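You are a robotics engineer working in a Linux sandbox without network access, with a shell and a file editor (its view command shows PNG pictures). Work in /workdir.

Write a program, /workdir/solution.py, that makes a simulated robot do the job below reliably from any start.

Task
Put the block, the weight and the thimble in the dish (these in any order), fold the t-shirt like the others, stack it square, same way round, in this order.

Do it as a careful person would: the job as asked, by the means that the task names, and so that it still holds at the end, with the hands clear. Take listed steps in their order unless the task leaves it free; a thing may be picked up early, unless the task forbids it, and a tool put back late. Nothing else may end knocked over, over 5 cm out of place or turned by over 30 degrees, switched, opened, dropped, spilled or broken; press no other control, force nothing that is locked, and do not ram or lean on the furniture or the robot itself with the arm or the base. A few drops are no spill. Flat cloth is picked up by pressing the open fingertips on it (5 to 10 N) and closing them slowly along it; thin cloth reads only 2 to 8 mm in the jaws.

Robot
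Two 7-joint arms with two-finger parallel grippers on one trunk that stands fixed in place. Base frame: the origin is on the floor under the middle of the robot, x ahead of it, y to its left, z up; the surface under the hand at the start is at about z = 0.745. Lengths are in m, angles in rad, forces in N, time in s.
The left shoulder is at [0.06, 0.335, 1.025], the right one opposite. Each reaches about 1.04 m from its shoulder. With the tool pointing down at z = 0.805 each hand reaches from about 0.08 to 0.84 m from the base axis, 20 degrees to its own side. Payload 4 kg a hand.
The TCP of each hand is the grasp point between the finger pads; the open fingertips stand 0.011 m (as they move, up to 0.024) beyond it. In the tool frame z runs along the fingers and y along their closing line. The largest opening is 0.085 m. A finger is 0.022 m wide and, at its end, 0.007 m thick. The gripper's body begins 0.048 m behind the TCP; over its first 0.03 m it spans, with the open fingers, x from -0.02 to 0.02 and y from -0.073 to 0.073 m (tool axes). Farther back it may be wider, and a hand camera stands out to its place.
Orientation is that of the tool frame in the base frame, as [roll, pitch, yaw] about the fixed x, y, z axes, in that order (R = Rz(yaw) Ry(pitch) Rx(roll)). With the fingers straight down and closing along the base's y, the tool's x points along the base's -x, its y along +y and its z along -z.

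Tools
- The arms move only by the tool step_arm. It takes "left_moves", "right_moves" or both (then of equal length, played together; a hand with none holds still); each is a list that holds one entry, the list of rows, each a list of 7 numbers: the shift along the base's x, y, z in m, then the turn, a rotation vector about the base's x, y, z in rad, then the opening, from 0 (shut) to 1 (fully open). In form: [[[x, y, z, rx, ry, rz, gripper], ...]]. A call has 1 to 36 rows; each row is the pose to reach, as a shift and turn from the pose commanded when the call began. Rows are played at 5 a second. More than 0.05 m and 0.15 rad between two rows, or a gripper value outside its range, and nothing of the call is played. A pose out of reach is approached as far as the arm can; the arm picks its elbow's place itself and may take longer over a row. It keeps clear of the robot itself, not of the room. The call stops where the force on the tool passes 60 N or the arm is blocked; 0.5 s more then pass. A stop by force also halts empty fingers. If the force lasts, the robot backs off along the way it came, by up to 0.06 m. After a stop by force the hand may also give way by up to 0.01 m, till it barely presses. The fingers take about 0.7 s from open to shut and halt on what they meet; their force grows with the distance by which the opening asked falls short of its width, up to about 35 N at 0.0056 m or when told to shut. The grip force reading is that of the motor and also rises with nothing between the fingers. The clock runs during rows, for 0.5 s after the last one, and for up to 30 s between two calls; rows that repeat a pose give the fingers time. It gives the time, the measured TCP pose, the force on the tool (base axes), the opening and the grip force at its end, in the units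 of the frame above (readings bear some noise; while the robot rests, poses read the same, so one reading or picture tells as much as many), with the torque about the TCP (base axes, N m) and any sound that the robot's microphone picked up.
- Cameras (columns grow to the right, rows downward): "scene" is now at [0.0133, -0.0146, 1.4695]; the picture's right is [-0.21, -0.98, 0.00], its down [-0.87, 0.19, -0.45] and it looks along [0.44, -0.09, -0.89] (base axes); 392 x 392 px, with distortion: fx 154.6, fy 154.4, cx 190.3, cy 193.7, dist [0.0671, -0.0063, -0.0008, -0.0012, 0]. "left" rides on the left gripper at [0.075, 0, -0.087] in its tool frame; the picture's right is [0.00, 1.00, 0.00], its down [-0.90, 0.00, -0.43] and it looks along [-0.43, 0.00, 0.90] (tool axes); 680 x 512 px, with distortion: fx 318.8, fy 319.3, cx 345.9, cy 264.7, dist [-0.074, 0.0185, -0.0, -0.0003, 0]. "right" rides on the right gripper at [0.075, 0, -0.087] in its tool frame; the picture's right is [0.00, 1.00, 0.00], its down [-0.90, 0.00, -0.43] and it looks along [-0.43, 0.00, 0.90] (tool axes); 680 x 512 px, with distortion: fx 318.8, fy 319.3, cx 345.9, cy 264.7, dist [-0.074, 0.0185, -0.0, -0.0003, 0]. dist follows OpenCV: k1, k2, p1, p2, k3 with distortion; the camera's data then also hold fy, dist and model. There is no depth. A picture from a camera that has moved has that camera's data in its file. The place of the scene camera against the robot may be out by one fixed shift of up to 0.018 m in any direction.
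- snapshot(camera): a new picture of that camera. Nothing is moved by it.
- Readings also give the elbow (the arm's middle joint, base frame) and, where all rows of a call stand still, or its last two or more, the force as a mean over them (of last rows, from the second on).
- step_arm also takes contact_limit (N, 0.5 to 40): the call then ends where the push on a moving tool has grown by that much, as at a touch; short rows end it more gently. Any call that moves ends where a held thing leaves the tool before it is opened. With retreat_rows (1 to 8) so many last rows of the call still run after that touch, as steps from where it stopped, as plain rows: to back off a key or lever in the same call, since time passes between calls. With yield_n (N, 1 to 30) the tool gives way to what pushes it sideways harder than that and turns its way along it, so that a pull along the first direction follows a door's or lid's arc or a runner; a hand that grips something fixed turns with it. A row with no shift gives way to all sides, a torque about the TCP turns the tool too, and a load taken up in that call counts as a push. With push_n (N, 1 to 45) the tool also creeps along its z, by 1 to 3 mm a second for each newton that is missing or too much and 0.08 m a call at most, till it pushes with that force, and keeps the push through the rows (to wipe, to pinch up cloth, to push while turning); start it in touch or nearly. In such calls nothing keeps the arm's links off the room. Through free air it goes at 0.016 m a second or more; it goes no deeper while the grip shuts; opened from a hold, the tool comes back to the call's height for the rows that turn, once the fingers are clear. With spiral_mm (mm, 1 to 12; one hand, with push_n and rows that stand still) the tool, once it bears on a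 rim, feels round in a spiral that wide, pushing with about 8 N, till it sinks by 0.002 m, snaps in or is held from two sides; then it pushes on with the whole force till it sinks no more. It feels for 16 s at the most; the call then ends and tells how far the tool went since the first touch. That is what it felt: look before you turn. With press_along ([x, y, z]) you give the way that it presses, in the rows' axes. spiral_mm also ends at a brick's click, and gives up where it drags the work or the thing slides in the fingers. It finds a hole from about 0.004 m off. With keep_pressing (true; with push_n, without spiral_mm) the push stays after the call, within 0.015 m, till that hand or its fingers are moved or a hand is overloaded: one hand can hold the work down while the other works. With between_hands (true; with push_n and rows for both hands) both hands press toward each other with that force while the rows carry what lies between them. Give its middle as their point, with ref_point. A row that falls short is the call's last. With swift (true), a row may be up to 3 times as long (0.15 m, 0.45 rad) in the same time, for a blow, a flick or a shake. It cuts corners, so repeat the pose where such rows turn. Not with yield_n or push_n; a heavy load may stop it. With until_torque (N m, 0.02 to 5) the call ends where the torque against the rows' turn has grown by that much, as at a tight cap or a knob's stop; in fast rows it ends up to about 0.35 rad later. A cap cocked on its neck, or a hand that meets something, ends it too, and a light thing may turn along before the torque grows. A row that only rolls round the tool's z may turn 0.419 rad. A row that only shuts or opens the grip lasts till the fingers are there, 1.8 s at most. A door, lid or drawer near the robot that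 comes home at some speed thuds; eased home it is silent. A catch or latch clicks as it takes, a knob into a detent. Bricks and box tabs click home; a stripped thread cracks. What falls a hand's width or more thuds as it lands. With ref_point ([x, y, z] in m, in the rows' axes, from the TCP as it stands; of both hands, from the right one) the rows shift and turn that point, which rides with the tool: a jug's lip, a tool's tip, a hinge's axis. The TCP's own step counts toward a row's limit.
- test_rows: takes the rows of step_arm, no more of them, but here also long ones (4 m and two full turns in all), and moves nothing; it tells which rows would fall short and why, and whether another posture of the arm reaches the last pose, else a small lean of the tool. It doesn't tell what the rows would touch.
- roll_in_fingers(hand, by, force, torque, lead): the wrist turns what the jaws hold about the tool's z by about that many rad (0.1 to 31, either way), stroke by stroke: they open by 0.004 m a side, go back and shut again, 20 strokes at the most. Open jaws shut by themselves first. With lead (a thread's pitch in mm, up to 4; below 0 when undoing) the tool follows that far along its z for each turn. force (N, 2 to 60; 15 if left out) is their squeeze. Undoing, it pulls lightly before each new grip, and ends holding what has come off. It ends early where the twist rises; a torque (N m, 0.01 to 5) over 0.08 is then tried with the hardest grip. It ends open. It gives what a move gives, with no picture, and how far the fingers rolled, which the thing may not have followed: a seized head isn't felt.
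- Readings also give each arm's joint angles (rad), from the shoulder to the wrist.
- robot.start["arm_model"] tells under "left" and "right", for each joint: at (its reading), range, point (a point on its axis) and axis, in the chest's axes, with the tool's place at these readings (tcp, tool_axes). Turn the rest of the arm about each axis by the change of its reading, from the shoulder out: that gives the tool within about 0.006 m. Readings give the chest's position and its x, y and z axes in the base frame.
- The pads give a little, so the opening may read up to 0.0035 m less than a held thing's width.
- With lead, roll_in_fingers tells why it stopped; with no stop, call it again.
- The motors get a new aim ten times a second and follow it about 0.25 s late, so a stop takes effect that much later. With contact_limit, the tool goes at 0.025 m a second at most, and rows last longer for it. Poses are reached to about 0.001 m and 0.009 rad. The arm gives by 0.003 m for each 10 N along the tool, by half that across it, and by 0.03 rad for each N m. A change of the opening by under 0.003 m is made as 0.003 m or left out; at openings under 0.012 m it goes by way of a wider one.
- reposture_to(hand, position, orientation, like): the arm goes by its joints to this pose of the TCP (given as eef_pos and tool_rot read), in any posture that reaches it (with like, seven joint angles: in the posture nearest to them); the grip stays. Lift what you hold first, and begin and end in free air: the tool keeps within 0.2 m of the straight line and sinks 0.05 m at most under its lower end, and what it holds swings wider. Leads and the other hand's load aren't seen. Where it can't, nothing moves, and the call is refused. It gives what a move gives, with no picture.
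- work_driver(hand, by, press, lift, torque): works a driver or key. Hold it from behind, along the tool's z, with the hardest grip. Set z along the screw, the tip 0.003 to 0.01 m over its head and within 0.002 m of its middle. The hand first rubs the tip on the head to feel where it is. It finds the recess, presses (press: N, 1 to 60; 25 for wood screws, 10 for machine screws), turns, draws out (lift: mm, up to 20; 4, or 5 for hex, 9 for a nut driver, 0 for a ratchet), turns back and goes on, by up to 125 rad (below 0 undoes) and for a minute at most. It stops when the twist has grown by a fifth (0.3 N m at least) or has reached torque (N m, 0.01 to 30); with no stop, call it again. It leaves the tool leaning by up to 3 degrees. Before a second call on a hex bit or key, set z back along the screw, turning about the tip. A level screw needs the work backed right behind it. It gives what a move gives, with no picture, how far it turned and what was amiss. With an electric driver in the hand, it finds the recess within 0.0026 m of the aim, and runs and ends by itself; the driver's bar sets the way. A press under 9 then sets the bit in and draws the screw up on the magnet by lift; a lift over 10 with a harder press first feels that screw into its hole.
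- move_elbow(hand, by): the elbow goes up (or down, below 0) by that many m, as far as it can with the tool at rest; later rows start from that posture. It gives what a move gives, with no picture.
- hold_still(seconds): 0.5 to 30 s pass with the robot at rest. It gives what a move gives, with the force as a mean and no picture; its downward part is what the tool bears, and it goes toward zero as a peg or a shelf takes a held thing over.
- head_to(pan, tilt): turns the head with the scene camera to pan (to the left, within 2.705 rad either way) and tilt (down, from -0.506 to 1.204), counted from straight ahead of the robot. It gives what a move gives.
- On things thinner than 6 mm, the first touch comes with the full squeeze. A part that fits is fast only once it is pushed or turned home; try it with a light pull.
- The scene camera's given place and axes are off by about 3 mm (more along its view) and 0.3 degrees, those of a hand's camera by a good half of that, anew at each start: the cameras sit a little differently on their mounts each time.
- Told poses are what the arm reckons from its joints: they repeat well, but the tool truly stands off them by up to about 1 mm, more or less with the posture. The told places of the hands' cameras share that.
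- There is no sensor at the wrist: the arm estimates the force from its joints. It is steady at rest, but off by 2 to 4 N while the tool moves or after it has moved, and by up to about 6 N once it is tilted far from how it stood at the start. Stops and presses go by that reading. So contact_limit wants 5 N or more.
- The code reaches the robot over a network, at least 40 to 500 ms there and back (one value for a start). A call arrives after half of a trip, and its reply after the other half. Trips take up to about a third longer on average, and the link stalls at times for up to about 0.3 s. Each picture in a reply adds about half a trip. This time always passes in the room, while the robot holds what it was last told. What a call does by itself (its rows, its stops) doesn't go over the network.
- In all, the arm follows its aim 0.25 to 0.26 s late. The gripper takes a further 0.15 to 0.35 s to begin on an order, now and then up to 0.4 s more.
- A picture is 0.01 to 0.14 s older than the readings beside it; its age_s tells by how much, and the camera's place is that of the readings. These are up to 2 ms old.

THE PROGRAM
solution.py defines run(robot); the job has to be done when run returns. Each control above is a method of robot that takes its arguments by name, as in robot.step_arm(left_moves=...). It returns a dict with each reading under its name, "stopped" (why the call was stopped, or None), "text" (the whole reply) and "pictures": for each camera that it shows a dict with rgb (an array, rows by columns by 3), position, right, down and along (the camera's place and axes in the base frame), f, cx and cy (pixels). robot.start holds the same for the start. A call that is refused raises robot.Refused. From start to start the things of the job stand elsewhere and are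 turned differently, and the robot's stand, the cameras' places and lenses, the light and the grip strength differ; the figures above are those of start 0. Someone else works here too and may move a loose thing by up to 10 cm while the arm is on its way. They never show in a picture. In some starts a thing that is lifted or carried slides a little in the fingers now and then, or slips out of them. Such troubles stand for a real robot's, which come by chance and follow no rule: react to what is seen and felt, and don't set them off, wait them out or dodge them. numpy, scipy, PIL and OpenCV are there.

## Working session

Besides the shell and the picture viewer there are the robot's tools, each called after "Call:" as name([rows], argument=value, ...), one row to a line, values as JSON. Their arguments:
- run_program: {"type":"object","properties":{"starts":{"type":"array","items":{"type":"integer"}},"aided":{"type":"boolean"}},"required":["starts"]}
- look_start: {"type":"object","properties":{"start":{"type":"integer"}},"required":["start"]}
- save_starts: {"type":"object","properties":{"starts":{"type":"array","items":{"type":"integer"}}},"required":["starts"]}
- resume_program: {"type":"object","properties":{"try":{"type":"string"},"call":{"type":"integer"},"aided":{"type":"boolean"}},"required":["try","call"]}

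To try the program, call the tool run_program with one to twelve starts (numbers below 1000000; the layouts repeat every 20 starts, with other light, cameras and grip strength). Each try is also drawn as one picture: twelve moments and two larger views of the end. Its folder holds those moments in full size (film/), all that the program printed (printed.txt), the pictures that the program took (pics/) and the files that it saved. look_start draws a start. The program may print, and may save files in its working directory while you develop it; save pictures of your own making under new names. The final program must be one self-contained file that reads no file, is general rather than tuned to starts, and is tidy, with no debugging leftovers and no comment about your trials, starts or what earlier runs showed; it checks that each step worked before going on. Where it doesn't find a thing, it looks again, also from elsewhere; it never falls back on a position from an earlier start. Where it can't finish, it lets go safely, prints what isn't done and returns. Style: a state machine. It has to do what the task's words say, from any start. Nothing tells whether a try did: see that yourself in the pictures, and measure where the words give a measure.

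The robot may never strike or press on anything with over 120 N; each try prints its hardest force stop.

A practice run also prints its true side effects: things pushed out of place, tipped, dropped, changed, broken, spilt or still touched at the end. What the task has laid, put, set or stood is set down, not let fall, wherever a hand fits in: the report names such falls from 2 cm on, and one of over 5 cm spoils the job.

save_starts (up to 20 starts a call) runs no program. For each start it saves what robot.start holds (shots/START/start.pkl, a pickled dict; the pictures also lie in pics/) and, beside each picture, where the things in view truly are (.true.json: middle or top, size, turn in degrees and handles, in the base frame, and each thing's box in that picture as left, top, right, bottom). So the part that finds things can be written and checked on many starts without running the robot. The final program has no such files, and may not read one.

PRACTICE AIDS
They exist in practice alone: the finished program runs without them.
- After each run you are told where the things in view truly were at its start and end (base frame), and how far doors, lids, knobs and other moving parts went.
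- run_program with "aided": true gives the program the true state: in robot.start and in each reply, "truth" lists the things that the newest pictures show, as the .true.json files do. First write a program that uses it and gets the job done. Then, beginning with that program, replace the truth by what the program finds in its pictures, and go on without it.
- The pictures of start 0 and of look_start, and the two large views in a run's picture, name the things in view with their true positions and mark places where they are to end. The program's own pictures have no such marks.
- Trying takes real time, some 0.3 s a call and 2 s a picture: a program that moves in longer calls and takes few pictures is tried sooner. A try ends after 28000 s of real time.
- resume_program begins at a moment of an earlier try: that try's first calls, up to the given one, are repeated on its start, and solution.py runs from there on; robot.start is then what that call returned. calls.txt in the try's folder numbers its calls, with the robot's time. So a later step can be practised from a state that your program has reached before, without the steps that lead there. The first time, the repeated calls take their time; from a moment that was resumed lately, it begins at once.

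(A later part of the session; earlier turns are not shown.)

Call:
run_program(starts=[10,14,7,1,3,8,2,17,6,16,19,5], aided=true)

```text
start 10: the program ran to its end; ended at 306 s after 147 calls; force stops 0; side effects: weight was let fall 3 cm into its place; picture: runs/033_start10/film.png
truly, at the start (base frame, m): block middle [0.477, -0.167, 0.766], turned -87.0 degrees; dish top [0.497, 0.123, 0.749], turned -90.0 degrees; weight middle [0.607, -0.257, 0.765], turned 90.0 degrees; thimble middle [0.587, -0.077, 0.761], turned 90.0 degrees; yellow t-shirt middle [0.618, -0.167, 0.747], its own corners (two of the hem, then the upper outer ends) [[0.387, -0.333, 0.747], [0.387, 0.0, 0.747], [0.733, 0.086, 0.748], [0.733, -0.419, 0.748]], the middle of its top edge [0.821, -0.167, 0.747], 100% lying open; dish middle [0.497, 0.123, 0.755], turned -90.0 degrees; folded yellow t-shirt middle [0.595, -0.56, 0.776], turned -108.0 degrees; folded yellow t-shirt middle [0.604, -0.558, 0.755], turned -111.0 degrees
truly, at the end (base frame, m): block middle [0.489, 0.144, 0.766], turned 180.0 degrees; dish top [0.497, 0.123, 0.749], turned -90.0 degrees; weight middle [0.458, 0.093, 0.767], turned 80.0 degrees; yellow t-shirt middle [0.596, -0.529, 0.8], its own corners (two of the hem, then the upper outer ends) [[0.699, -0.486, 0.794], [0.693, -0.578, 0.797], [0.658, -0.491, 0.805], [0.657, -0.524, 0.792]], the middle of its top edge [0.708, -0.536, 0.788], 28% lying open; folded yellow t-shirt middle [0.597, -0.53, 0.776], turned -90.0 degrees; folded yellow t-shirt middle [0.608, -0.529, 0.755], turned -94.0 degrees; dish middle [0.497, 0.123, 0.755], turned -90.0 degrees
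 -0.0, 1.0247]
chest axes: [[1.0, 0.0, 0.0], [0.0, 1.0, 0.0], [0.0, 0.0, 1.0]]
head pan, tilt: [-0.188, 0.85]
check_stack: a hand was stopped on its way

check_stack c137 (0.492,-0.103 h1.2 0.220x0.171)   c138 ok=False r [ 0.542 -0.543  0.971] want [ 0.594 -0.519  1.035] y-91 l[0. 0.] w0.0737 F[ 1. -1.  0.] el[ 0.282 -0.672  1.131] q[-0.96  1.33 -2.1   1.36 -1.67 -2.05  3.06]
   c139 ok=False r [ 0.542 -0.544  0.971] want [ 0.594 -0.519  1.035] y-91 l[0. 0.] w0.0737 F[ 1. -1.  1.] el[ 0.281 -0.672  1.131] q[-0.96  1.33 -2.1   1.36 -1.67 -2.05  3.06]
check_stack: a hand was stopped on its way

check_stack c139 (0.492,-0.103 h1.2 0.220x0.171)   c140 ok=False r [ 0.542 -0.543  0.971] want [ 0.594 -0.519  1.035] y-91 l[0. 0.] w0.0853 F[ 1. -1.  0.] el[ 0.281 -0.672  1.131] q[-0.96  1.33 -2.1   1.36 -1.67 -2.05  3.06]
   c141 ok=False r [ 0.541 -0.544  0.971] want [ 0.594 -0.519  1.035] y-91 l[0. 0.] w0.0853 F[2. 0. 1.] el[ 0.281 -0.672  1.131] q[-0.96  1.33 -2.1   1.37 -1.67 -2.05  3.06]
check_stack: a hand was stopped on its way

check_stack c141 (0.492,-0.103 h1.2 0.220x0.171)   c142 ok=False r [ 0.542 -0.543  0.971] want [ 0.594 -0.519  1.035] y-91 l[0. 0.] w0.0853 F[1. 0. 0.] el[ 0.281 -0.672  1.131] q[-0.96  1.33 -2.1   1.37 -1.67 -2.05  3.06]
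   c143 ok=False r [ 0.541 -0.542  0.972] want [ 0.594 -0.519  1.035] y-91 l[0. 0.] w0.0853 F[-1.  1.  2.] el[ 0.281 -0.672  1.132] q[-0.96  1.33 -2.1   1.38 -1.67 -2.05  3.05]
check_stack: a hand was stopped on its way

check_stack c143 (0.492,-0.103 h1.2 0.220x0.171)   c144 ok=False r [ 0.541 -0.541  0.973] want [ 0.594 -0.519  1.035] y-91 l[0. 0.] w0.0853 F[-0.  1.  2.] el[ 0.282 -0.671  1.132] q[-0.96  1.32 -2.1   1.38 -1.67 -2.05  3.06]
   c145 ok=False r [ 0.541 -0.54   0.972] want [ 0.594 -0.519  1.035] y-91 l[0. 0.] w0.0853 F[-0.  0.  1.] el[ 0.282 -0.671  1.132] q[-0.96  1.32 -2.1   1.38 -1.67 -2.05  3.06]
check_stack: a hand was stopped on its way

check_stack c145 (0.492,-0.103 h1.2 0.220x0.171)   c146 ok=False r [ 0.541 -0.539  0.972] want [ 0.594 -0.519  1.035] y-91 l[0. 0.] w0.0853 F[-0.  1.  2.] el[ 0.282 -0.671  1.133] q[-0.96  1.32 -2.1   1.38 -1.67 -2.05  3.06]
   c147 ok=False r [ 0.541 -0.538  0.973] want [ 0.594 -0.519  1.035] y-91 l[0. 0.] w0.0853 F[-0.  1.  1.] el[ 0.282 -0.671  1.134] q[-0.96  1.32 -2.1   1.39 -1.67 -2.05  3.06]
check_stack: a hand was stopped on its way
Stopped because a hand was stopped on its way. Not done: the t-shirt is not stacked square on the pile.
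end c147 real=1504

start 14: the program ran to its end; ended at 306 s after 140 calls; force stops 0; side effects: none; picture: runs/033_start14/film.png
truly, at the start (base frame, m): block middle [0.477, -0.167, 0.766], turned -87.0 degrees; dish top [0.497, 0.123, 0.749], turned -90.0 degrees; weight middle [0.61, -0.254, 0.765], turned 89.0 degrees; thimble middle [0.587, -0.077, 0.761], turned 90.0 degrees; yellow t-shirt middle [0.618, -0.167, 0.747], its own corners (two of the hem, then the upper outer ends) [[0.387, -0.333, 0.747], [0.387, 0.0, 0.747], [0.733, 0.086, 0.748], [0.733, -0.419, 0.748]], the middle of its top edge [0.821, -0.167, 0.747], 100% lying open; dish middle [0.497, 0.123, 0.755], turned -90.0 degrees; folded yellow t-shirt middle [0.581, -0.546, 0.776], turned -94.0 degrees; folded yellow t-shirt middle [0.591, -0.547, 0.755], turned -97.0 degrees
truly, at the end (base frame, m): block middle [0.491, 0.145, 0.766], turned -180.0 degrees; dish top [0.497, 0.123, 0.749], turned -90.0 degrees; weight middle [0.457, 0.1, 0.767], turned 89.0 degrees; yellow t-shirt middle [0.576, -0.541, 0.799], its own corners (two of the hem, then the upper outer ends) [[0.682, -0.478, 0.793], [0.676, -0.614, 0.794], [0.62, -0.499, 0.8], [0.639, -0.539, 0.792]], the middle of its top edge [0.686, -0.561, 0.791], 28% lying open; folded yellow t-shirt middle [0.581, -0.542, 0.776], turned -91.0 degrees; folded yellow t-shirt middle [0.591, -0.542, 0.755], turned -95.0 degrees; dish middle [0.497, 0.123, 0.755], turned -90.0 degrees

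fold_left c48  p3.2,2.3 d3.2,2.3
fold_right c68  p3.2,3.6 d3.2,3.6
fold_half c80  p6.3,6.3 d6.3,6.3
turn_packet c95 (0.565,-0.071 h-0.3 0.225x0.174)
ease_pile c103 
stack c110 (0.490,-0.101 h0.0 0.213x0.176) p7.1,7.1 d6.7,6.7 slant 12.5 neck[110.  -5.] slant -7.9 neck[105. -26.] slant 0.0 neck[109. -16.]
check_stack c137 (0.493,-0.104 h1.1 0.219x0.171)end c140 real=1616

start 7: the program ran to its end; ended at 148 s after 96 calls; force stops 0; side effects: none; picture: runs/033_start7/film.png
truly, at the start (base frame, m): block middle [0.377, -0.167, 0.766], turned -87.0 degrees; dish top [0.397, 0.123, 0.749], turned -90.0 degrees; weight middle [0.51, -0.258, 0.765], turned 89.0 degrees; thimble middle [0.487, -0.077, 0.761], turned 90.0 degrees; yellow t-shirt middle [0.518, -0.167, 0.747], its own corners (two of the hem, then the upper outer ends) [[0.287, -0.333, 0.747], [0.287, 0.0, 0.747], [0.633, 0.086, 0.748], [0.633, -0.419, 0.748]], the middle of its top edge [0.721, -0.167, 0.747], 100% lying open; dish middle [0.397, 0.123, 0.755], turned -90.0 degrees; folded yellow t-shirt middle [0.502, -0.568, 0.776], turned -102.0 degrees; folded yellow t-shirt middle [0.511, -0.569, 0.755], turned -105.0 degrees
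truly, at the end (base frame, m): block middle [0.391, 0.146, 0.766], turned 179.0 degrees; dish top [0.397, 0.123, 0.749], turned -90.0 degrees; weight middle [0.356, 0.102, 0.767], turned 90.0 degrees; thimble middle [0.443, 0.091, 0.761], turned 90.0 degrees; yellow t-shirt middle [0.59, -0.103, 0.749], its own corners (two of the hem, then the upper outer ends) [[0.36, -0.238, 0.747], [0.364, -0.041, 0.761], [0.699, -0.124, 0.761], [0.704, -0.325, 0.747]], the middle of its top edge [0.793, -0.072, 0.747], 81% lying open; dish middle [0.397, 0.123, 0.755], turned -90.0 degrees
  c84 ok=False l [ 0.449 -0.069  0.839] want [ 0.449 -0.069  0.855] y90 l[0. 0.] w0.0851 F[1. 1. 0.] el[0.31  0.17  1.323] q[ 0.59  0.79 -0.39  1.35  0.32  1.07  0.54]

fold_right c84    c85 ok=False l [ 0.449 -0.069  0.839] want [0.4   0.43  0.985] y76 l[0. 0.] w0.0851 F[1. 1. 0.] el[0.31  0.17  1.323] q[ 0.59  0.79 -0.39  1.35  0.32  1.07  0.54]
   c86 ok=False l [ 0.449 -0.069  0.839] want [0.4   0.43  0.985] y76 l[0. 0.] w0.0851 F[1. 1. 0.] el[0.31  0.17  1.323] q[ 0.59  0.79 -0.39  1.35  0.32  1.07  0.54]
fold_right: a hand was stopped on its way
   c87 ok=False l [ 0.449 -0.069  0.839] want [ 0.449 -0.069  0.855] y90 l[0. 0.] w0.0851 F[1. 1. 0.] el[0.31  0.17  1.323] q[ 0.59  0.79 -0.39  1.35  0.32  1.07  0.54]
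   c88 ok=False l [ 0.449 -0.069  0.839] want [ 0.449 -0.069  0.855] y90 l[0. 0.] w0.0851 F[1. 1. 0.] el[0.31  0.17  1.323] q[ 0.59  0.79 -0.39  1.35  0.32  1.07  0.54]

fold_right c88    c89 ok=False l [ 0.449 -0.069  0.839] want [0.4   0.43  0.985] y76 l[0. 0.] w0.0851 F[1. 1. 0.] el[0.31  0.17  1.323] q[ 0.59  0.79 -0.39  1.35  0.32  1.07  0.54]
   c90 ok=False l [ 0.449 -0.069  0.839] want [0.4   0.43  0.985] y76 l[0. 0.] w0.0851 F[1. 1. 0.] el[0.31  0.17  1.323] q[ 0.59  0.79 -0.39  1.35  0.32  1.07  0.54]
fold_right: a hand was stopped on its way
   c91 ok=False l [ 0.449 -0.069  0.839] want [ 0.449 -0.069  0.855] y90 l[0. 0.] w0.0851 F[1. 1. 0.] el[0.31  0.17  1.323] q[ 0.59  0.79 -0.39  1.35  0.32  1.07  0.54]
   c92 ok=False l [ 0.449 -0.069  0.839] want [ 0.449 -0.069  0.855] y90 l[0. 0.] w0.0851 F[1. 1. 0.] el[0.31  0.17  1.323] q[ 0.59  0.79 -0.39  1.35  0.32  1.07  0.54]

fold_right c92    c93 ok=False l [ 0.449 -0.069  0.839] want [0.4   0.43  0.985] y76 l[0. 0.] w0.0851 F[1. 1. 0.] el[0.31  0.17  1.323] q[ 0.59  0.79 -0.39  1.35  0.32  1.07  0.54]
   c94 ok=False l [ 0.449 -0.069  0.839] want [0.4   0.43  0.985] y76 l[0. 0.] w0.0851 F[1. 1. 0.] el[0.31  0.17  1.323] q[ 0.59  0.79 -0.39  1.35  0.32  1.07  0.54]
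fold_right: a hand was stopped on its way
   c95 ok=False l [ 0.449 -0.069  0.839] want [ 0.449 -0.069  0.855] y90 l[0. 0.] w0.0851 F[1. 1. 0.] el[0.31  0.17  1.323] q[ 0.59  0.79 -0.39  1.35  0.32  1.07  0.54]
   c96 ok=False l [ 0.449 -0.069  0.839] want [ 0.449 -0.069  0.855] y90 l[0. 0.] w0.0851 F[1. 1. 0.] el[0.31  0.17  1.323] q[ 0.59  0.79 -0.39  1.35  0.32  1.07  0.54]
Stopped because a hand was stopped on its way. Not done: the t-shirt is not folded; the t-shirt is not stacked square on the pile.
end c96 real=367

start 1: the program ran to its end; ended at 135 s after 82 calls; force stops 0; side effects: none; picture: runs/033_start1/film.png
truly, at the start (base frame, m): block middle [0.327, -0.217, 0.766], turned -87.0 degrees; dish top [0.347, 0.073, 0.749], turned -90.0 degrees; weight middle [0.457, -0.307, 0.765], turned 90.0 degrees; thimble middle [0.437, -0.127, 0.761], turned 90.0 degrees; yellow t-shirt middle [0.468, -0.217, 0.747], its own corners (two of the hem, then the upper outer ends) [[0.237, -0.384, 0.747], [0.237, -0.051, 0.747], [0.583, 0.035, 0.748], [0.583, -0.469, 0.748]], the middle of its top edge [0.671, -0.217, 0.747], 100% lying open; folded yellow t-shirt middle [0.392, -0.597, 0.776], turned -80.0 degrees; folded yellow t-shirt middle [0.403, -0.585, 0.755], turned -83.0 degrees; dish middle [0.347, 0.073, 0.755], turned -90.0 degrees
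truly, at the end (base frame, m): block middle [0.342, 0.092, 0.766], turned -180.0 degrees; dish top [0.347, 0.073, 0.749], turned -90.0 degrees; weight middle [0.307, 0.046, 0.767], turned 90.0 degrees; thimble middle [0.398, 0.04, 0.761], turned 90.0 degrees; yellow t-shirt middle [0.587, -0.136, 0.749], its own corners (two of the hem, then the upper outer ends) [[0.36, -0.27, 0.747], [0.356, -0.083, 0.763], [0.696, -0.171, 0.76], [0.705, -0.351, 0.747]], the middle of its top edge [0.788, -0.097, 0.747], 77% lying open; dish middle [0.347, 0.073, 0.755], turned -90.0 degrees
k=False l [ 0.45  -0.104  0.849] want [0.4   0.396 0.985] y70 l[0. 0.] w0.0851 F[-1. -0.  1.] el[0.308 0.146 1.31 ] q[ 0.66  0.83 -0.36  1.22  0.29  1.14  0.54]
   c72 ok=False l [ 0.45  -0.104  0.849] want [0.4   0.396 0.985] y70 l[0. 0.] w0.0851 F[-1. -0.  1.] el[0.308 0.146 1.31 ] q[ 0.66  0.83 -0.36  1.22  0.29  1.14  0.54]
fold_right: a hand was stopped on its way

fold_right c72    c73 ok=False l [ 0.45  -0.104  0.849] want [0.4   0.396 0.985] y70 l[0. 0.] w0.0851 F[-1. -0.  1.] el[0.308 0.146 1.31 ] q[ 0.66  0.83 -0.36  1.22  0.29  1.14  0.54]
   c74 ok=False l [ 0.45  -0.104  0.849] want [0.4   0.396 0.985] y70 l[0. 0.] w0.0851 F[-1. -0.  1.] el[0.308 0.146 1.31 ] q[ 0.66  0.83 -0.36  1.22  0.29  1.14  0.54]
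fold_right: a hand was stopped on its way

fold_right c74    c75 ok=False l [ 0.45  -0.104  0.849] want [0.4   0.396 0.985] y70 l[0. 0.] w0.0851 F[-1. -0.  1.] el[0.308 0.146 1.31 ] q[ 0.66  0.83 -0.36  1.22  0.29  1.14  0.54]
   c76 ok=False l [ 0.45  -0.104  0.849] want [0.4   0.396 0.985] y70 l[0. 0.] w0.0851 F[-1. -0.  1.] el[0.308 0.146 1.31 ] q[ 0.66  0.83 -0.36  1.22  0.29  1.14  0.54]
fold_right: a hand was stopped on its way

fold_right c76    c77 ok=False l [ 0.45  -0.104  0.849] want [0.4   0.396 0.985] y70 l[0. 0.] w0.0851 F[-1. -0.  1.] el[0.308 0.146 1.31 ] q[ 0.66  0.83 -0.36  1.22  0.29  1.14  0.54]
   c78 ok=False l [ 0.45  -0.104  0.849] want [0.4   0.396 0.985] y70 l[0. 0.] w0.0851 F[-1. -0.  1.] el[0.308 0.146 1.31 ] q[ 0.66  0.83 -0.36  1.22  0.29  1.14  0.54]
fold_right: a hand was stopped on its way

fold_right c78    c79 ok=False l [ 0.45  -0.104  0.849] want [0.4   0.396 0.985] y70 l[0. 0.] w0.0851 F[-1. -0.  1.] el[0.308 0.146 1.31 ] q[ 0.66  0.83 -0.36  1.22  0.29  1.14  0.54]
   c80 ok=False l [ 0.45  -0.104  0.849] want [0.4   0.396 0.985] y70 l[0. 0.] w0.0851 F[-1. -0.  1.] el[0.308 0.146 1.31 ] q[ 0.66  0.83 -0.36  1.22  0.29  1.14  0.54]
fold_right: a hand was stopped on its way

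fold_right c80    c81 ok=False l [ 0.45  -0.104  0.849] want [0.4   0.396 0.985] y70 l[0. 0.] w0.0851 F[-1. -0.  1.] el[0.308 0.146 1.31 ] q[ 0.66  0.83 -0.36  1.22  0.29  1.14  0.54]
   c82 ok=False l [ 0.45  -0.104  0.849] want [0.4   0.396 0.985] y70 l[0. 0.] w0.0851 F[-1. -0.  1.] el[0.308 0.146 1.31 ] q[ 0.66  0.83 -0.36  1.22  0.29  1.14  0.54]
fold_right: a hand was stopped on its way
Stopped because a hand was stopped on its way. Not done: the t-shirt is not folded; the t-shirt is not stacked square on the pile.
end c82 real=387

start 3: the program ran to its end; ended at 263 s after 128 calls; force stops 0; side effects: none; picture: runs/033_start3/film.png
truly, at the start (base frame, m): block middle [0.327, -0.117, 0.766], turned -87.0 degrees; dish top [0.347, 0.173, 0.749], turned -90.0 degrees; weight middle [0.449, -0.206, 0.765], turned 87.0 degrees; thimble middle [0.437, -0.027, 0.761], turned 90.0 degrees; yellow t-shirt middle [0.468, -0.117, 0.747], its own corners (two of the hem, then the upper outer ends) [[0.237, -0.284, 0.747], [0.237, 0.049, 0.747], [0.583, 0.135, 0.748], [0.583, -0.369, 0.748]], the middle of its top edge [0.671, -0.117, 0.747], 100% lying open; dish middle [0.347, 0.173, 0.755], turned -90.0 degrees; folded yellow t-shirt middle [0.428, -0.522, 0.776], turned -64.0 degrees; folded yellow t-shirt middle [0.434, -0.517, 0.755], turned -66.0 degrees
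truly, at the end (base frame, m): block middle [0.342, 0.193, 0.766], turned 178.0 degrees; dish top [0.347, 0.173, 0.749], turned -90.0 degrees; weight middle [0.309, 0.143, 0.767], turned 89.0 degrees; thimble middle [0.397, 0.142, 0.761], turned 90.0 degrees; yellow t-shirt middle [0.424, -0.523, 0.8], its own corners (two of the hem, then the upper outer ends) [[0.502, -0.444, 0.798], [0.545, -0.542, 0.793], [0.436, -0.447, 0.809], [0.473, -0.545, 0.794]], the middle of its top edge [0.527, -0.481, 0.789], 27% lying open; folded yellow t-shirt middle [0.427, -0.522, 0.776], turned -64.0 degrees; folded yellow t-shirt middle [0.434, -0.517, 0.755], turned -66.0 degrees; dish middle [0.347, 0.173, 0.755], turned -90.0 degrees

fold_left c46  p4.9,2.3 d4.3,2.3
fold_right c66  p2.3,4.9 d2.3,4.9
fold_half c78  p6.1,6.1 d6.1,5.5
turn_packet c93 (0.568,-0.069 h-1.1 0.225x0.165)
ease_pile c101 
stack c103 (0.490,-0.079 h0.0 0.215x0.165) p8.4,7.5 d8.1,6.7 slant 9.0 neck[110.  -1.] slant -2.9 neck[110. -16.]
check_stack c125 (0.496,-0.079 h-1.2 0.218x0.166)end c128 real=1453

start 8: the program ran to its end; ended at 157 s after 96 calls; force stops 0; side effects: none; picture: runs/033_start8/film.png
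truly, at the start (base frame, m): block middle [0.427, -0.217, 0.766], turned -87.0 degrees; dish top [0.447, 0.073, 0.749], turned -90.0 degrees; weight middle [0.55, -0.308, 0.765], turned 91.0 degrees; thimble middle [0.537, -0.127, 0.761], turned 90.0 degrees; yellow t-shirt middle [0.568, -0.217, 0.747], its own corners (two of the hem, then the upper outer ends) [[0.337, -0.383, 0.747], [0.337, -0.05, 0.747], [0.683, 0.036, 0.748], [0.683, -0.469, 0.748]], the middle of its top edge [0.771, -0.217, 0.747], 100% lying open; dish middle [0.447, 0.073, 0.755], turned -90.0 degrees; folded yellow t-shirt middle [0.458, -0.605, 0.776], turned -84.0 degrees; folded yellow t-shirt middle [0.47, -0.596, 0.755], turned -86.0 degrees
truly, at the end (base frame, m): block middle [0.443, 0.094, 0.766], turned 179.0 degrees; dish top [0.447, 0.073, 0.749], turned -90.0 degrees; weight middle [0.409, 0.049, 0.767], turned 92.0 degrees; thimble middle [0.498, 0.038, 0.761], turned 90.0 degrees; yellow t-shirt middle [0.583, -0.136, 0.749], its own corners (two of the hem, then the upper outer ends) [[0.352, -0.267, 0.747], [0.355, -0.083, 0.763], [0.696, -0.163, 0.759], [0.697, -0.355, 0.747]], the middle of its top edge [0.785, -0.103, 0.747], 78% lying open; dish middle [0.447, 0.073, 0.755], turned -90.0 degrees
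-0.103  0.855] y90 l[-0.  0.] w0.0850 F[-1.  0.  1.] el[0.3   0.136 1.311] q[ 0.7   0.83 -0.28  1.23  0.23  1.11  0.58]

fold_right c84    c85 ok=False l [ 0.45  -0.103  0.839] want [0.4   0.396 0.985] y70 l[0. 0.] w0.0850 F[-1.  0.  1.] el[0.3   0.136 1.311] q[ 0.7   0.83 -0.28  1.23  0.23  1.11  0.58]
   c86 ok=False l [ 0.45  -0.103  0.839] want [0.4   0.396 0.985] y70 l[0. 0.] w0.0850 F[-1.  0.  1.] el[0.3   0.136 1.311] q[ 0.7   0.83 -0.28  1.23  0.23  1.11  0.58]
fold_right: a hand was stopped on its way
   c87 ok=False l [ 0.45  -0.103  0.839] want [ 0.45  -0.103  0.855] y90 l[-0.  0.] w0.0850 F[-1.  0.  1.] el[0.3   0.136 1.311] q[ 0.7   0.83 -0.28  1.23  0.23  1.11  0.58]
   c88 ok=False l [ 0.45  -0.103  0.839] want [ 0.45  -0.103  0.855] y90 l[-0.  0.] w0.0850 F[-1.  0.  1.] el[0.3   0.136 1.311] q[ 0.7   0.83 -0.28  1.23  0.23  1.11  0.58]

fold_right c88    c89 ok=False l [ 0.45  -0.103  0.839] want [0.4   0.396 0.985] y70 l[0. 0.] w0.0850 F[-1.  0.  1.] el[0.3   0.136 1.311] q[ 0.7   0.83 -0.28  1.23  0.23  1.11  0.58]
   c90 ok=False l [ 0.45  -0.103  0.839] want [0.4   0.396 0.985] y70 l[0. 0.] w0.0850 F[-1.  0.  1.] el[0.3   0.136 1.311] q[ 0.7   0.83 -0.28  1.23  0.23  1.11  0.58]
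fold_right: a hand was stopped on its way
   c91 ok=False l [ 0.45  -0.103  0.839] want [ 0.45  -0.103  0.855] y90 l[-0.  0.] w0.0850 F[-1.  0.  1.] el[0.3   0.136 1.311] q[ 0.7   0.83 -0.28  1.23  0.23  1.11  0.58]
   c92 ok=False l [ 0.45  -0.103  0.839] want [ 0.45  -0.103  0.855] y90 l[-0.  0.] w0.0850 F[-1.  0.  1.] el[0.3   0.136 1.311] q[ 0.7   0.83 -0.28  1.23  0.23  1.11  0.58]

fold_right c92    c93 ok=False l [ 0.45  -0.103  0.839] want [0.4   0.396 0.985] y70 l[0. 0.] w0.0850 F[-1. -0.  1.] el[0.3   0.136 1.311] q[ 0.7   0.83 -0.28  1.23  0.23  1.11  0.58]
   c94 ok=False l [ 0.45  -0.103  0.839] want [0.4   0.396 0.985] y70 l[0. 0.] w0.0850 F[-1.  0.  1.] el[0.3   0.136 1.311] q[ 0.7   0.83 -0.28  1.23  0.23  1.11  0.58]
fold_right: a hand was stopped on its way
   c95 ok=False l [ 0.45  -0.103  0.839] want [ 0.45  -0.103  0.855] y90 l[-0.  0.] w0.0850 F[-1.  0.  1.] el[0.3   0.136 1.311] q[ 0.7   0.83 -0.28  1.23  0.23  1.11  0.58]
   c96 ok=False l [ 0.45  -0.103  0.839] want [ 0.45  -0.103  0.855] y90 l[-0.  0.] w0.0850 F[-1.  0.  1.] el[0.3   0.136 1.311] q[ 0.7   0.83 -0.28  1.23  0.23  1.11  0.58]
Stopped because a hand was stopped on its way. Not done: the t-shirt is not folded; the t-shirt is not stacked square on the pile.
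end c96 real=391

start 2: the program ran to its end; ended at 254 s after 128 calls; force stops 0; side effects: none; picture: runs/033_start2/film.png
truly, at the start (base frame, m): block middle [0.327, -0.067, 0.766], turned -87.0 degrees; dish top [0.347, 0.223, 0.749], turned -90.0 degrees; weight middle [0.457, -0.157, 0.765], turned 90.0 degrees; thimble middle [0.438, 0.024, 0.761], turned 101.0 degrees; yellow t-shirt middle [0.468, -0.067, 0.747], its own corners (two of the hem, then the upper outer ends) [[0.237, -0.233, 0.747], [0.236, 0.1, 0.747], [0.583, 0.186, 0.748], [0.583, -0.319, 0.748]], the middle of its top edge [0.671, -0.067, 0.747], 100% lying open; dish middle [0.347, 0.223, 0.755], turned -90.0 degrees; folded yellow t-shirt middle [0.361, -0.462, 0.776], turned -93.0 degrees; folded yellow t-shirt middle [0.371, -0.461, 0.755], turned -95.0 degrees
truly, at the end (base frame, m): block middle [0.343, 0.245, 0.766], turned 180.0 degrees; dish top [0.347, 0.223, 0.749], turned -90.0 degrees; weight middle [0.307, 0.192, 0.767], turned 90.0 degrees; thimble middle [0.397, 0.19, 0.761], turned 101.0 degrees; yellow t-shirt middle [0.354, -0.462, 0.799], its own corners (two of the hem, then the upper outer ends) [[0.47, -0.413, 0.798], [0.459, -0.524, 0.795], [0.406, -0.41, 0.801], [0.385, -0.494, 0.799]], the middle of its top edge [0.466, -0.467, 0.792], 27% lying open; folded yellow t-shirt middle [0.361, -0.462, 0.776], turned -93.0 degrees; folded yellow t-shirt middle [0.371, -0.461, 0.755], turned -95.0 degrees; dish middle [0.347, 0.223, 0.755], turned -90.0 degrees

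fold_left c46  p4.0,5.6 d3.6,3.6
fold_right c66  p4.9,4.0 d4.3,3.6
fold_half c78  p5.9,5.2 d6.5,5.2
turn_packet c93 (0.568,-0.070 h0.4 0.225x0.173)
ease_pile c101 
stack c103 (0.490,-0.072 h0.0 0.217x0.173) p7.9,7.2 d7.2,6.8 slant 9.1 neck[109.   9.] slant 2.0 neck[109.  -6.]
check_stack c125 (0.495,-0.070 h0.0 0.219x0.173)end c128 real=1388

start 17: the program ran to its end; ended at 274 s after 128 calls; force stops 0; side effects: none; picture: runs/033_start17/film.png
truly, at the start (base frame, m): block middle [0.327, -0.067, 0.766], turned -87.0 degrees; dish top [0.347, 0.223, 0.749], turned -90.0 degrees; weight middle [0.457, -0.157, 0.765], turned 90.0 degrees; thimble middle [0.437, 0.023, 0.761], turned 90.0 degrees; yellow t-shirt middle [0.468, -0.067, 0.747], its own corners (two of the hem, then the upper outer ends) [[0.237, -0.233, 0.747], [0.236, 0.1, 0.747], [0.583, 0.186, 0.748], [0.583, -0.319, 0.748]], the middle of its top edge [0.671, -0.067, 0.747], 100% lying open; dish middle [0.347, 0.223, 0.755], turned -90.0 degrees; folded yellow t-shirt middle [0.349, -0.456, 0.776], turned -92.0 degrees; folded yellow t-shirt middle [0.359, -0.456, 0.755], turned -95.0 degrees
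truly, at the end (base frame, m): block middle [0.341, 0.246, 0.766], turned -180.0 degrees; dish top [0.347, 0.223, 0.749], turned -90.0 degrees; weight middle [0.305, 0.192, 0.767], turned 90.0 degrees; thimble middle [0.395, 0.19, 0.761], turned 91.0 degrees; yellow t-shirt middle [0.34, -0.459, 0.799], its own corners (two of the hem, then the upper outer ends) [[0.444, -0.431, 0.793], [0.423, -0.501, 0.794], [0.396, -0.414, 0.8], [0.384, -0.516, 0.796]], the middle of its top edge [0.46, -0.466, 0.788], 28% lying open; folded yellow t-shirt middle [0.349, -0.456, 0.776], turned -92.0 degrees; folded yellow t-shirt middle [0.359, -0.456, 0.755], turned -95.0 degrees; dish middle [0.347, 0.223, 0.755], turned -90.0 degrees

fold_left c46  p4.1,2.4 d3.5,2.4
fold_right c66  p3.2,4.1 d3.2,3.5
fold_half c78  p4.9,5.9 d4.3,5.9
turn_packet c93 (0.574,-0.065 h-0.2 0.225x0.172)
ease_pile c101 
stack c103 (0.490,-0.072 h0.0 0.223x0.173) p7.3,7.6 d7.3,7.6 slant 5.2 neck[112.   7.] slant 2.3 neck[113.  -6.]
check_stack c125 (0.495,-0.076 h4.0 0.222x0.176)end c128 real=1433

start 6: the program ran to its end; ended at 280 s after 128 calls; force stops 0; side effects: none; picture: runs/033_start6/film.png
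truly, at the start (base frame, m): block middle [0.332, -0.068, 0.766], turned -91.0 degrees; dish top [0.347, 0.223, 0.749], turned -90.0 degrees; weight middle [0.457, -0.157, 0.765], turned 90.0 degrees; thimble middle [0.437, 0.023, 0.761], turned 90.0 degrees; yellow t-shirt middle [0.468, -0.067, 0.747], its own corners (two of the hem, then the upper outer ends) [[0.237, -0.233, 0.747], [0.236, 0.1, 0.747], [0.583, 0.186, 0.748], [0.583, -0.319, 0.748]], the middle of its top edge [0.671, -0.067, 0.747], 100% lying open; dish middle [0.347, 0.223, 0.755], turned -90.0 degrees; folded yellow t-shirt middle [0.34, -0.43, 0.776], turned -91.0 degrees; folded yellow t-shirt middle [0.35, -0.428, 0.755], turned -94.0 degrees
truly, at the end (base frame, m): block middle [0.342, 0.241, 0.766], turned 180.0 degrees; dish top [0.347, 0.223, 0.749], turned -90.0 degrees; weight middle [0.313, 0.194, 0.767], turned 90.0 degrees; yellow t-shirt middle [0.337, -0.438, 0.8], its own corners (two of the hem, then the upper outer ends) [[0.45, -0.402, 0.794], [0.43, -0.489, 0.799], [0.388, -0.388, 0.801], [0.376, -0.465, 0.801]], the middle of its top edge [0.449, -0.451, 0.79], 27% lying open; folded yellow t-shirt middle [0.34, -0.43, 0.776], turned -91.0 degrees; folded yellow t-shirt middle [0.35, -0.428, 0.755], turned -94.0 degrees; dish middle [0.347, 0.223, 0.755], turned -90.0 degrees

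fold_left c46  p4.2,4.9 d4.2,4.6
fold_right c66  p1.9,3.0 d1.9,3.0
fold_half c78  p6.1,5.3 d6.1,5.3
turn_packet c93 (0.570,-0.073 h1.1 0.225x0.174)
ease_pile c101 
stack c103 (0.490,-0.072 h0.0 0.216x0.172) p7.6,7.2 d7.2,7.2 slant 12.2 neck[113.   6.] slant 0.3 neck[114. -14.]
check_stack c125 (0.494,-0.075 h2.0 0.216x0.173)end c128 real=1616

start 16: the program ran to its end; ended at 272 s after 131 calls; force stops 0; side effects: none; picture: runs/033_start16/film.png
truly, at the start (base frame, m): block middle [0.477, -0.117, 0.766], turned -87.0 degrees; dish top [0.497, 0.173, 0.749], turned -90.0 degrees; weight middle [0.607, -0.207, 0.765], turned 90.0 degrees; thimble middle [0.587, -0.027, 0.761], turned 90.0 degrees; yellow t-shirt middle [0.618, -0.117, 0.747], its own corners (two of the hem, then the upper outer ends) [[0.387, -0.284, 0.747], [0.387, 0.049, 0.747], [0.733, 0.135, 0.748], [0.733, -0.369, 0.748]], the middle of its top edge [0.821, -0.117, 0.747], 100% lying open; dish middle [0.497, 0.173, 0.755], turned -90.0 degrees; folded yellow t-shirt middle [0.586, -0.51, 0.776], turned -92.0 degrees; folded yellow t-shirt middle [0.596, -0.509, 0.755], turned -95.0 degrees
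truly, at the end (base frame, m): block middle [0.492, 0.194, 0.766], turned -180.0 degrees; dish top [0.497, 0.173, 0.749], turned -90.0 degrees; weight middle [0.456, 0.147, 0.767], turned 90.0 degrees; yellow t-shirt middle [0.586, -0.512, 0.801], its own corners (two of the hem, then the upper outer ends) [[0.694, -0.457, 0.797], [0.684, -0.582, 0.795], [0.639, -0.466, 0.806], [0.623, -0.563, 0.802]], the middle of its top edge [0.696, -0.528, 0.789], 27% lying open; folded yellow t-shirt middle [0.586, -0.51, 0.776], turned -92.0 degrees; folded yellow t-shirt middle [0.596, -0.509, 0.755], turned -95.0 degrees; dish middle [0.497, 0.173, 0.755], turned -90.0 degrees

fold_left c48  p4.4,3.2 d4.4,3.2
fold_right c68  p3.2,5.3 d3.2,5.3
fold_half c80  p6.9,6.0 d6.9,6.0
turn_packet c95 (0.564,-0.074 h0.7 0.225x0.171)
ease_pile c104 
stack c106 (0.490,-0.070 h0.0 0.217x0.174) p6.9,7.6 d6.9,7.1 slant 19.1 neck[110.   9.] slant -0.8 neck[114. -16.]
check_stack c128 (0.491,-0.073 h-0.0 0.219x0.168)end c131 real=1495

start 19: the program ran to its end; ended at 293 s after 133 calls; force stops 0; side effects: none; picture: runs/033_start19/film.png
truly, at the start (base frame, m): block middle [0.371, -0.015, 0.766], turned -90.0 degrees; dish top [0.397, 0.273, 0.749], turned -90.0 degrees; weight middle [0.507, -0.107, 0.765], turned 90.0 degrees; thimble middle [0.487, 0.073, 0.761], turned 90.0 degrees; yellow t-shirt middle [0.518, -0.017, 0.747], its own corners (two of the hem, then the upper outer ends) [[0.287, -0.183, 0.747], [0.286, 0.15, 0.747], [0.633, 0.236, 0.748], [0.633, -0.269, 0.748]], the middle of its top edge [0.721, -0.017, 0.747], 100% lying open; dish middle [0.397, 0.273, 0.755], turned -90.0 degrees; folded yellow t-shirt middle [0.533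, -0.417, 0.776], turned -72.0 degrees; folded yellow t-shirt middle [0.542, -0.407, 0.755], turned -75.0 degrees
truly, at the end (base frame, m): block middle [0.401, 0.296, 0.766], turned 0.0 degrees; dish top [0.397, 0.273, 0.749], turned -90.0 degrees; weight middle [0.361, 0.244, 0.767], turned 91.0 degrees; thimble middle [0.446, 0.242, 0.761], turned 90.0 degrees; yellow t-shirt middle [0.536, -0.418, 0.8], its own corners (two of the hem, then the upper outer ends) [[0.617, -0.331, 0.796], [0.646, -0.436, 0.794], [0.572, -0.358, 0.804], [0.59, -0.414, 0.8]], the middle of its top edge [0.646, -0.397, 0.792], 27% lying open; folded yellow t-shirt middle [0.532, -0.417, 0.776], turned -72.0 degrees; folded yellow t-shirt middle [0.542, -0.407, 0.755], turned -75.0 degrees; dish middle [0.397, 0.273, 0.755], turned -90.0 degrees

fold_left c46  p4.7,2.3 d4.3,2.3
fold_right c66  p2.3,4.3 d2.3,4.3
fold_half c78  p6.6,6.6 d6.2,6.6
turn_packet c93 (0.569,-0.019 h0.4 0.225x0.175)
ease_pile c101 
stack c103 (0.490,-0.022 h0.0 0.216x0.176) p8.6,7.4 d8.2,6.6 slant 15.3 neck[115.  -6.] slant -5.7 neck[114. -27.] slant 1.7 neck[116. -19.]
check_stack c130 (0.494,-0.025 h0.1 0.217x0.175)end c133 real=1572

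start 5: the program ran to its end; ended at 289 s after 140 calls; force stops 0; side effects: none; picture: runs/033_start5/film.png
truly, at the start (base frame, m): block middle [0.427, -0.067, 0.766], turned -87.0 degrees; dish top [0.447, 0.223, 0.749], turned -90.0 degrees; weight middle [0.557, -0.157, 0.765], turned 90.0 degrees; thimble middle [0.537, 0.023, 0.761], turned 90.0 degrees; yellow t-shirt middle [0.568, -0.067, 0.747], its own corners (two of the hem, then the upper outer ends) [[0.337, -0.233, 0.747], [0.336, 0.1, 0.747], [0.683, 0.186, 0.748], [0.683, -0.319, 0.748]], the middle of its top edge [0.771, -0.067, 0.747], 100% lying open; dish middle [0.447, 0.223, 0.755], turned -90.0 degrees; folded yellow t-shirt middle [0.489, -0.449, 0.776], turned -65.0 degrees; folded yellow t-shirt middle [0.496, -0.443, 0.755], turned -68.0 degrees
truly, at the end (base frame, m): block middle [0.454, 0.244, 0.766], turned 0.0 degrees; dish top [0.447, 0.223, 0.749], turned -90.0 degrees; weight middle [0.41, 0.195, 0.767], turned 87.0 degrees; thimble middle [0.493, 0.191, 0.761], turned 90.0 degrees; yellow t-shirt middle [0.488, -0.448, 0.799], its own corners (two of the hem, then the upper outer ends) [[0.561, -0.362, 0.792], [0.595, -0.463, 0.794], [0.512, -0.382, 0.8], [0.542, -0.469, 0.795]], the middle of its top edge [0.591, -0.4, 0.788], 27% lying open; folded yellow t-shirt middle [0.489, -0.449, 0.776], turned -65.0 degrees; folded yellow t-shirt middle [0.496, -0.443, 0.755], turned -68.0 degrees; dish middle [0.447, 0.223, 0.755], turned -90.0 degrees
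clear_thing: the weight slipped out of the fingers

fold_left c58  p3.1,2.3 d3.1,2.3
fold_right c71  p2.3,4.4 d2.3,4.4
fold_half c84  p6.5,6.5 d6.5,6.5
turn_packet c99 (0.573,-0.069 h0.4 0.225x0.169)
ease_pile c108 
stack c110 (0.490,-0.067 h0.0 0.217x0.167) p7.5,7.5 d6.8,7.5 slant 20.5 neck[113.   8.] slant -6.8 neck[113. -13.] slant 1.8 neck[114.   1.]
check_stack c137 (0.492,-0.071 h1.9 0.219x0.170)end c140 real=1569
```

```bash
cd /workdir; head -c 2500 runs/033_start7/printed.txt; echo; echo ------; head -c 2600 runs/033_start10/printed.txt
```

```text
fold_left c49  p3.4,2.3 d3.4,2.3   c69 ok=False l [ 0.45  -0.069  0.83 ] want [0.4   0.43  0.985] y76 l[0. 0.] w0.0851 F[2. 1. 0.] el[0.313 0.167 1.319] q[ 0.59  0.8  -0.39  1.35  0.32  1.05  0.53] r [ 0.685 -0.07   0.856] want [ 0.4   -0.47   0.985] y-82 l[0. 0.] w0.0851 F[ 1. -1. -1.] el[ 0.399 -0.196  1.235] q[ 0.39  1.05 -0.01  0.66  0.02  1.42  1.17]
w: [0.399, -0.1958, 1.235]
left joints allow a turn about the tool's z of: [2.967, -2.618]
right joints allow a turn about the tool's z of: [0.349, -2.094]
chest position: [0.0001, -0.0001, 1.0248]
chest axes: [[1.0, 0.0, -0.0001], [0.0, 1.0, 0.0], [0.0001, 0.0, 1.0]]
head pan, tilt: [-0.218, 1.004]
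   c70 ok=False l [ 0.449 -0.069  0.839] want [0.4   0.43  0.985] y76 l[0. 0.] w0.0851 F[1. 1. 0.] el[0.31  0.17  1.323] q[ 0.59  0.79 -0.39  1.35  0.32  1.07  0.54] r [ 0.684 -0.071  0.854] want [ 0.4   -0.47   0.985] y-82 l[0. 0.] w0.0851 F[ 0. -1. -2.] el[ 0.399 -0.196  1.235] q[ 0.39  1.05 -0.01  0.68  0.02  1.42  1.17]
69]
right_elbow: [0.399, -0.1958, 1.235]
left joints allow a turn about the tool's z of: [2.793, 0.0]
right joints allow a turn about the tool's z of: [0.0, -2.094]
chest position: [-0.0, -0.0001, 1.0248]
chest axes: [[1.0, 0.0, 0.0], [0.0, 1.0, 0.0], [0.0, 0.0, 1.0]]
head pan, tilt: [-0.218, 1.004]
shift_shirt: a hand was stopped on its way
   c71 ok=False l [ 0.449 -0.069  0.839] want [ 0.449 -0.069  0.855] y90 l[0. 0.] w0.0851 F[1. 1. 0.] el[0.31  0.17  1.323] q[ 0.59  0.79 -0.39  1.35  0.32  1.07  0.54]
   c72 ok=False l [ 0.449 -0.069  0.839] want [ 0.449 -0.069  0.855] y90 l[0. 0.] w0.0851 F[1. 1. 0.] el[0.31  0.17  1.323] q[ 0.59  0.79 -0.39  1.35  0.32  1.07  0.54]

fold_right c72    c73 ok=False l [ 0.449 -0.069  0.839] want [0.4   0.43  0.985] y76 l[0. 0.] w0.0851 F[1. 1. 0.] el[0.31  0.17  1.323] q[ 0.59  0.79 -0.39  1.35  0.32  1.07  0.54]
   c74 ok=False l [ 0.449 -0.069  0.839] want [0.4   0.43  0.985] y76 l[0. 0.] w0.0851 F[1. 1. 0.] el[0.31  0.17  1.323] q[ 0.59  0.79 -0.39  1.35  0.32  1.07  0.54]
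fold_right: a hand was stopped on its way
   c75 ok=False l [ 0.449 -0.069  0.839] want [ 0.449 -0.069  0.855] y90 l[0. 0.] w0.0851 F[1. 1. 0.] el[0.31  0.17  1.323] q[ 0.59  0.79 -0.39  1.35  0.32  1.07  0.54]
   c76 ok=False l [ 0.449 -0.069  0.839] want [ 0.449 -0.069  0.855] y90 l[0. 0.] w0.0851 F[1. 1. 0.] el[0.31  0.17  1.323] q[ 0.59  0.79 -0.39  1.35  0.32  1.07  0.54]

fold_right c76    c77 ok=False l [ 0.449 -0.069  0.839] want [0.4   0.43  0.985] y76 l[0. 0.] w0.0851 F
------
clear_thing: the weight slipped out of the fingers

fold_left c48  p4.1,5.9 d3.5,3.5
fold_right c68  p5.1,4.1 d5.1,4.1
fold_half c80  p6.5,6.7 d5.9,6.7
turn_packet c95 (0.570,-0.072 h0.8 0.225x0.173)
ease_pile c103 
stack c112 (0.490,-0.103 h0.0 0.218x0.173) p7.3,7.3 d7.3,6.7 slant 13.1 neck[115.   5.] slant 3.7 neck[115.  -9.]
check_stack c134 (0.492,-0.103 h1.2 0.220x0.171)   c136 ok=False r [ 0.543 -0.545  0.97 ] want [ 0.594 -0.519  1.035] y-91 l[0. 0.] w0.0667 F[1. 0. 0.] el[ 0.282 -0.672  1.131] q[-0.96  1.33 -2.1   1.35 -1.67 -2.05  3.06]
 arm can: row 18 (row 18: joint 6, 7 at its end (1 is at the shoulder); short by 0.012 m and 0.157 rad)
right joints allow a turn about the tool's z of: [6.283, 0.0]
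chest position: [-0.0001, -0.0, 1.0247]
chest axes: [[1.0, 0.0, 0.0], [0.0, 1.0, 0.0], [0.0, 0.0, 1.0]]
head pan, tilt: [-0.188, 0.85]
   c137 ok=False r [ 0.542 -0.544  0.971] want [ 0.567 -0.534  1.   ] y-127 l[ 3. -0.] w0.0675 F[ 1. -1. -1.] el[ 0.281 -0.672  1.131] q[-0.96  1.33 -2.1   1.36 -1.67 -2.05  3.06]
 arm can: row 33 (row 33: joint 6, 7 at its end (1 is at the shoulder); short by 0.012 m and 0.157 rad)
right joints allow a turn about the tool's z of: [6.283, 0.0]
chest position: [-0.0001, -0.0, 1.0247]
chest axes: [[1.0, 0.0, 0.0], [0.0, 1.0, 0.0], [0.0, 0.0, 1.0]]
head pan, tilt: [-0.188, 0.85]
check_stack: a hand was stopped on its way

check_stack c137 (0.492,-0.103 h1.2 0.220x0.171)   c138 ok=False r [ 0.542 -0.543  0.971] want [ 0.594 -0.519  1.035] y-91 l[0. 0.] w0.0737 F[ 1. -1.  0.] el[ 0.282 -0.672  1.131] q[-0.96  1.33 -2.1   1.36 -1.67 -2.05  3.06]
   c139 ok=False r [ 0.542 -0.544  0.971] want [ 0.594 -0.519  1.035] y-91 l[0. 0.] w0.0737 F[ 1. -1.  1.] el[ 0.281 -0.672  1.131] q[-0.96  1.33 -2.1   1.36 -1.67 -2.05  3.06]
check_stack: a hand was stopped on its way

check_stack c139 (0.492,-0.103 h1.2 0.220x0.171)   c140 ok=False r [ 0.542 -0.543  0.971] want [ 0.594 -0.519  1.035] y-91 l[0. 0.] w0.0853 F[ 1. -1.  0.] el[ 0.281 -0.672  1.131] q[-0.96  1.33 -2.1   1.36 -1.67 -2.05  3.06]
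   c141 ok=False r [ 0.541 -0.544  0.971] want [ 0.594 -0.519  1.035] y-91 l[0. 0.] w0.0853 F[2. 0. 1.] el[ 0.281 -0.672  1.131] q[-0.96  1.33 -2.1   1.37 -1.67 -2.05  3.06]
check_stack: a hand was stopped on its way

check_stack c141 (0.492,-0.103 h1.2 0.220x0.171)   c142 ok=False r [ 0.542 -0.543  0.971] want [ 0.594 -0.519  1.035] y-91 l[0. 0.] w0.0853 F[1. 0. 0.] el[ 0.281 -0.672  1.131] q[-0.96  1.33 -2.1   1.37 -1.67 -2.05  3.06]
   c143 ok=False r [ 0.541 -0.542  0.972] want [ 0.594 -0.519  1.035] y-91 l[0. 0.] w0.0853 F[-1.  1.  2.] el[ 
```

```bash
cd /workdir; cat tmp/fin.py; cat tmp/tr.py; ls runs/033_start6/*.pkl | xargs -n1 basename | tr '\n' ' '; ls runs/033_start7/film; cat tmp/kin.py
```

```text
import sys; sys.path.insert(0,'/workdir/tmp')
from sheet import *
# final stack in pile axes with the pile's outline
def pile_of(run):
    f=sorted(glob.glob(f'{run}/s_*_check_stack.pk'))
    if not f: return None
    return Patch(**pickle.load(open(f[0],'rb'))['pile'][2])
def local(f,p,z,reach=0.16,px=380):
    v,d=load(f)
    st=np.linspace(reach,-reach,px); a,b=np.meshgrid(st,st,indexing='ij'); xy=p.centre+a[...,None]*p.ahead+b[...,None]*p.aside
    pix=v.project(np.dstack([xy,np.full(xy.shape[:2],z)])).astype(np.float32)
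    im=cv2.remap(np.clip(v.rgb*215,0,255).astype(np.uint8),pix,None,cv2.INTER_CUBIC)[:,:,::-1].copy()
    k=px/(2*reach)
    for (l,w,c) in ((p.length,p.width,(255,0,0)),):
        cv2.rectangle(im,(int(px/2-w/2*k),int(px/2-l/2*k)),(int(px/2+w/2*k),int(px/2+l/2*k)),c,1)
    cv2.line(im,(8,px-10),(8+int(0.015*k),px-10),(0,0,255),2); cv2.line(im,(8,px-18),(8+int(0.025*k),px-18),(0,0,255),2)
    cv2.putText(im,f.split('/')[-2]+f' {p.length:.3f}x{p.width:.3f}',(10,14),0,0.45,(255,0,0))
    return im
if __name__=='__main__':
    ims=[]; both=sys.argv[1]=='b'
    for run in sys.argv[2:]:
        p=pile_of(run)
        if p is None or not first(run,'check_stack'): continue
        if both: ims.append(local(first(run,'stack',0),p,0.781))
        ims.append(local(first(run,'check_stack',-1),p,0.795))
    tile(ims,4)
import sys; sys.path.insert(0,'/workdir/tmp')
from fin import *
np.set_printoptions(precision=0,suppress=True,linewidth=200)
def shirt(f):
    t=load(f)[1]['truth'] or []
    return next((o for o in t if o['name']=='yellow t-shirt'),None),[o for o in t if o['name'].startswith('folded')]
for run in sys.argv[1:]:
    f=first(run,'check_stack',-1)
    if not f: continue
    s,ps=shirt(f)
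    if not s: continue
    p=max(ps,key=lambda o:o['centre'][2]); P=Patch(np.array(p['centre'][:2]),p['yaw']+90,0.229,0.189); e=pile_of(run)
    c=np.array(s['corners']); L=P.local(c[:,:2])*1000; o=np.argsort(np.arctan2(L[:,1],L[:,0]))
    tops=[shirt(first(run,a,k))[0]['top_z']-0.745 for a,k in (('fold_half',0),('turn_packet',0),('stack',1))]
    print(run[5:],'est',P.local(e.centre)*1000,f'{e.heading-P.heading:.1f}','| ctr',P.local(np.array(s['centre'][:2]))*1000,'corn',*[np.r_[L[i],(c[i,2]-0.787)*1000] for i in o],'neck',P.local(np.array(s['neck'][:2]))*1000,'tops',np.array(tops)*1000,f"{(s['top_z']-0.787)*1000:.0f}",s['lies_open'])
v00_survey_scene.pkl v01_survey_left.pkl v02_survey_right.pkl v03_survey_right.pkl v04_seek_dish_left.pkl v05_clear_thing_left.pkl v06_clear_thing_left.pkl v07_clear_thing_left.pkl v08_clear_thing_left.pkl v09_clear_thing_left.pkl v10_clear_thing_left.pkl v11_clear_thing_left.pkl v12_clear_thing_left.pkl v13_check_dish_left.pkl v14_fold_left_right.pkl v15_fold_left_left.pkl v16_fold_left_right.pkl v17_fold_right_right.pkl v18_fold_right_right.pkl v19_fold_right_left.pkl v20_fold_half_right.pkl v21_fold_half_left.pkl v22_fold_half_right.pkl v23_fold_half_right.pkl v24_turn_packet_right.pkl v25_ease_pile_right.pkl v26_stack_right.pkl v27_stack_left.pkl v28_stack_right.pkl v29_stack_left.pkl v30_stack_right.pkl v31_stack_left.pkl v32_stack_right.pkl v33_check_stack_right.pkl 00_0s.png
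01_12s.png
02_24s.png
03_37s.png
04_50s.png
05_62s.png
06_77s.png
07_91s.png
08_103s.png
09_120s.png
10_134s.png
11_148s.png
import sys,pickle; sys.path.insert(0,'/workdir/dev'); sys.path.insert(0,'/workdir/tmp')
from core import *; from lay import layout
from scipy.optimize import least_squares
M=pickle.load(open('/workdir/shots/0/start.pkl','rb'))['arm_model']; C=np.array([0,0,1.025])
def fk(hand,q):
    m=M[hand]; R=np.eye(3); t=np.zeros(3); pts=[]
    for p,a,q0,qi in zip(np.array(m['point']),np.array(m['axis']),m['at'],q):
        pts.append(R@p+t+C); r=Rotation.from_rotvec(a*(qi-q0)).as_matrix(); t=t+R@(p-r@p); R=R@r
    return R@np.array(m['tcp'])+t+C, R@np.array(m['tool_axes']).T, np.array(pts)
def ik(hand,aim,j3,q0=None):
    if q0 is None:
        az=np.radians(azimuth(aim.tip-SHOULDER[hand])); s=SIDE[hand]
        q0=np.array([-s*az,0.4,j3,1.4,0,1.3,np.pi-s*(np.radians(aim.yaw)-az)])
    def f(x):
        q=np.insert(x,2,j3); p,R,_=fk(hand,q)
        return np.r_[p-aim.tcp,0.3*(Rotation.from_matrix(R)*aim.rotation.inv()).as_rotvec()]
    r=least_squares(f,np.delete(q0,2)); q=np.insert(r.x,2,j3)
    return q,np.linalg.norm(r.fun),fk(hand,q)[2]
if __name__=='__main__':
  for i in (14,10,7,4,5,3,1,6):
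    sh,p,T=layout(i); pile=Patch(np.array(p['centre'][:2]),p['yaw']+90,0.222,0.172); wall=sh['neck'][1]-0.633
    hold=EdgeHold(0.066,{'left':30,'right':10})
    s=next(a for a in np.arange(0.159,0,-0.002) if hold.reaches(pile.point(a),0.96,pile.heading))
    P=hold.paths([(pile.point(s),0.96,pile.heading,30),(pile.point(-0.082),0.80,pile.heading,10)])
    print(i,'pile',pile.centre.round(3),round(pile.heading),'s',round(s,3),'wall',round(wall,2))
    for k in (0,1):
      for h in SIDE:
        a=P[h][k]; q,e,pts=ik(h,a,0.0)
        print('   ',k,h[0],'lean',a.lean.round(),'q',np.degrees(q).round(),'e',round(e,3),'elbow',pts[3].round(2),'wrist',pts[5].round(2))
```

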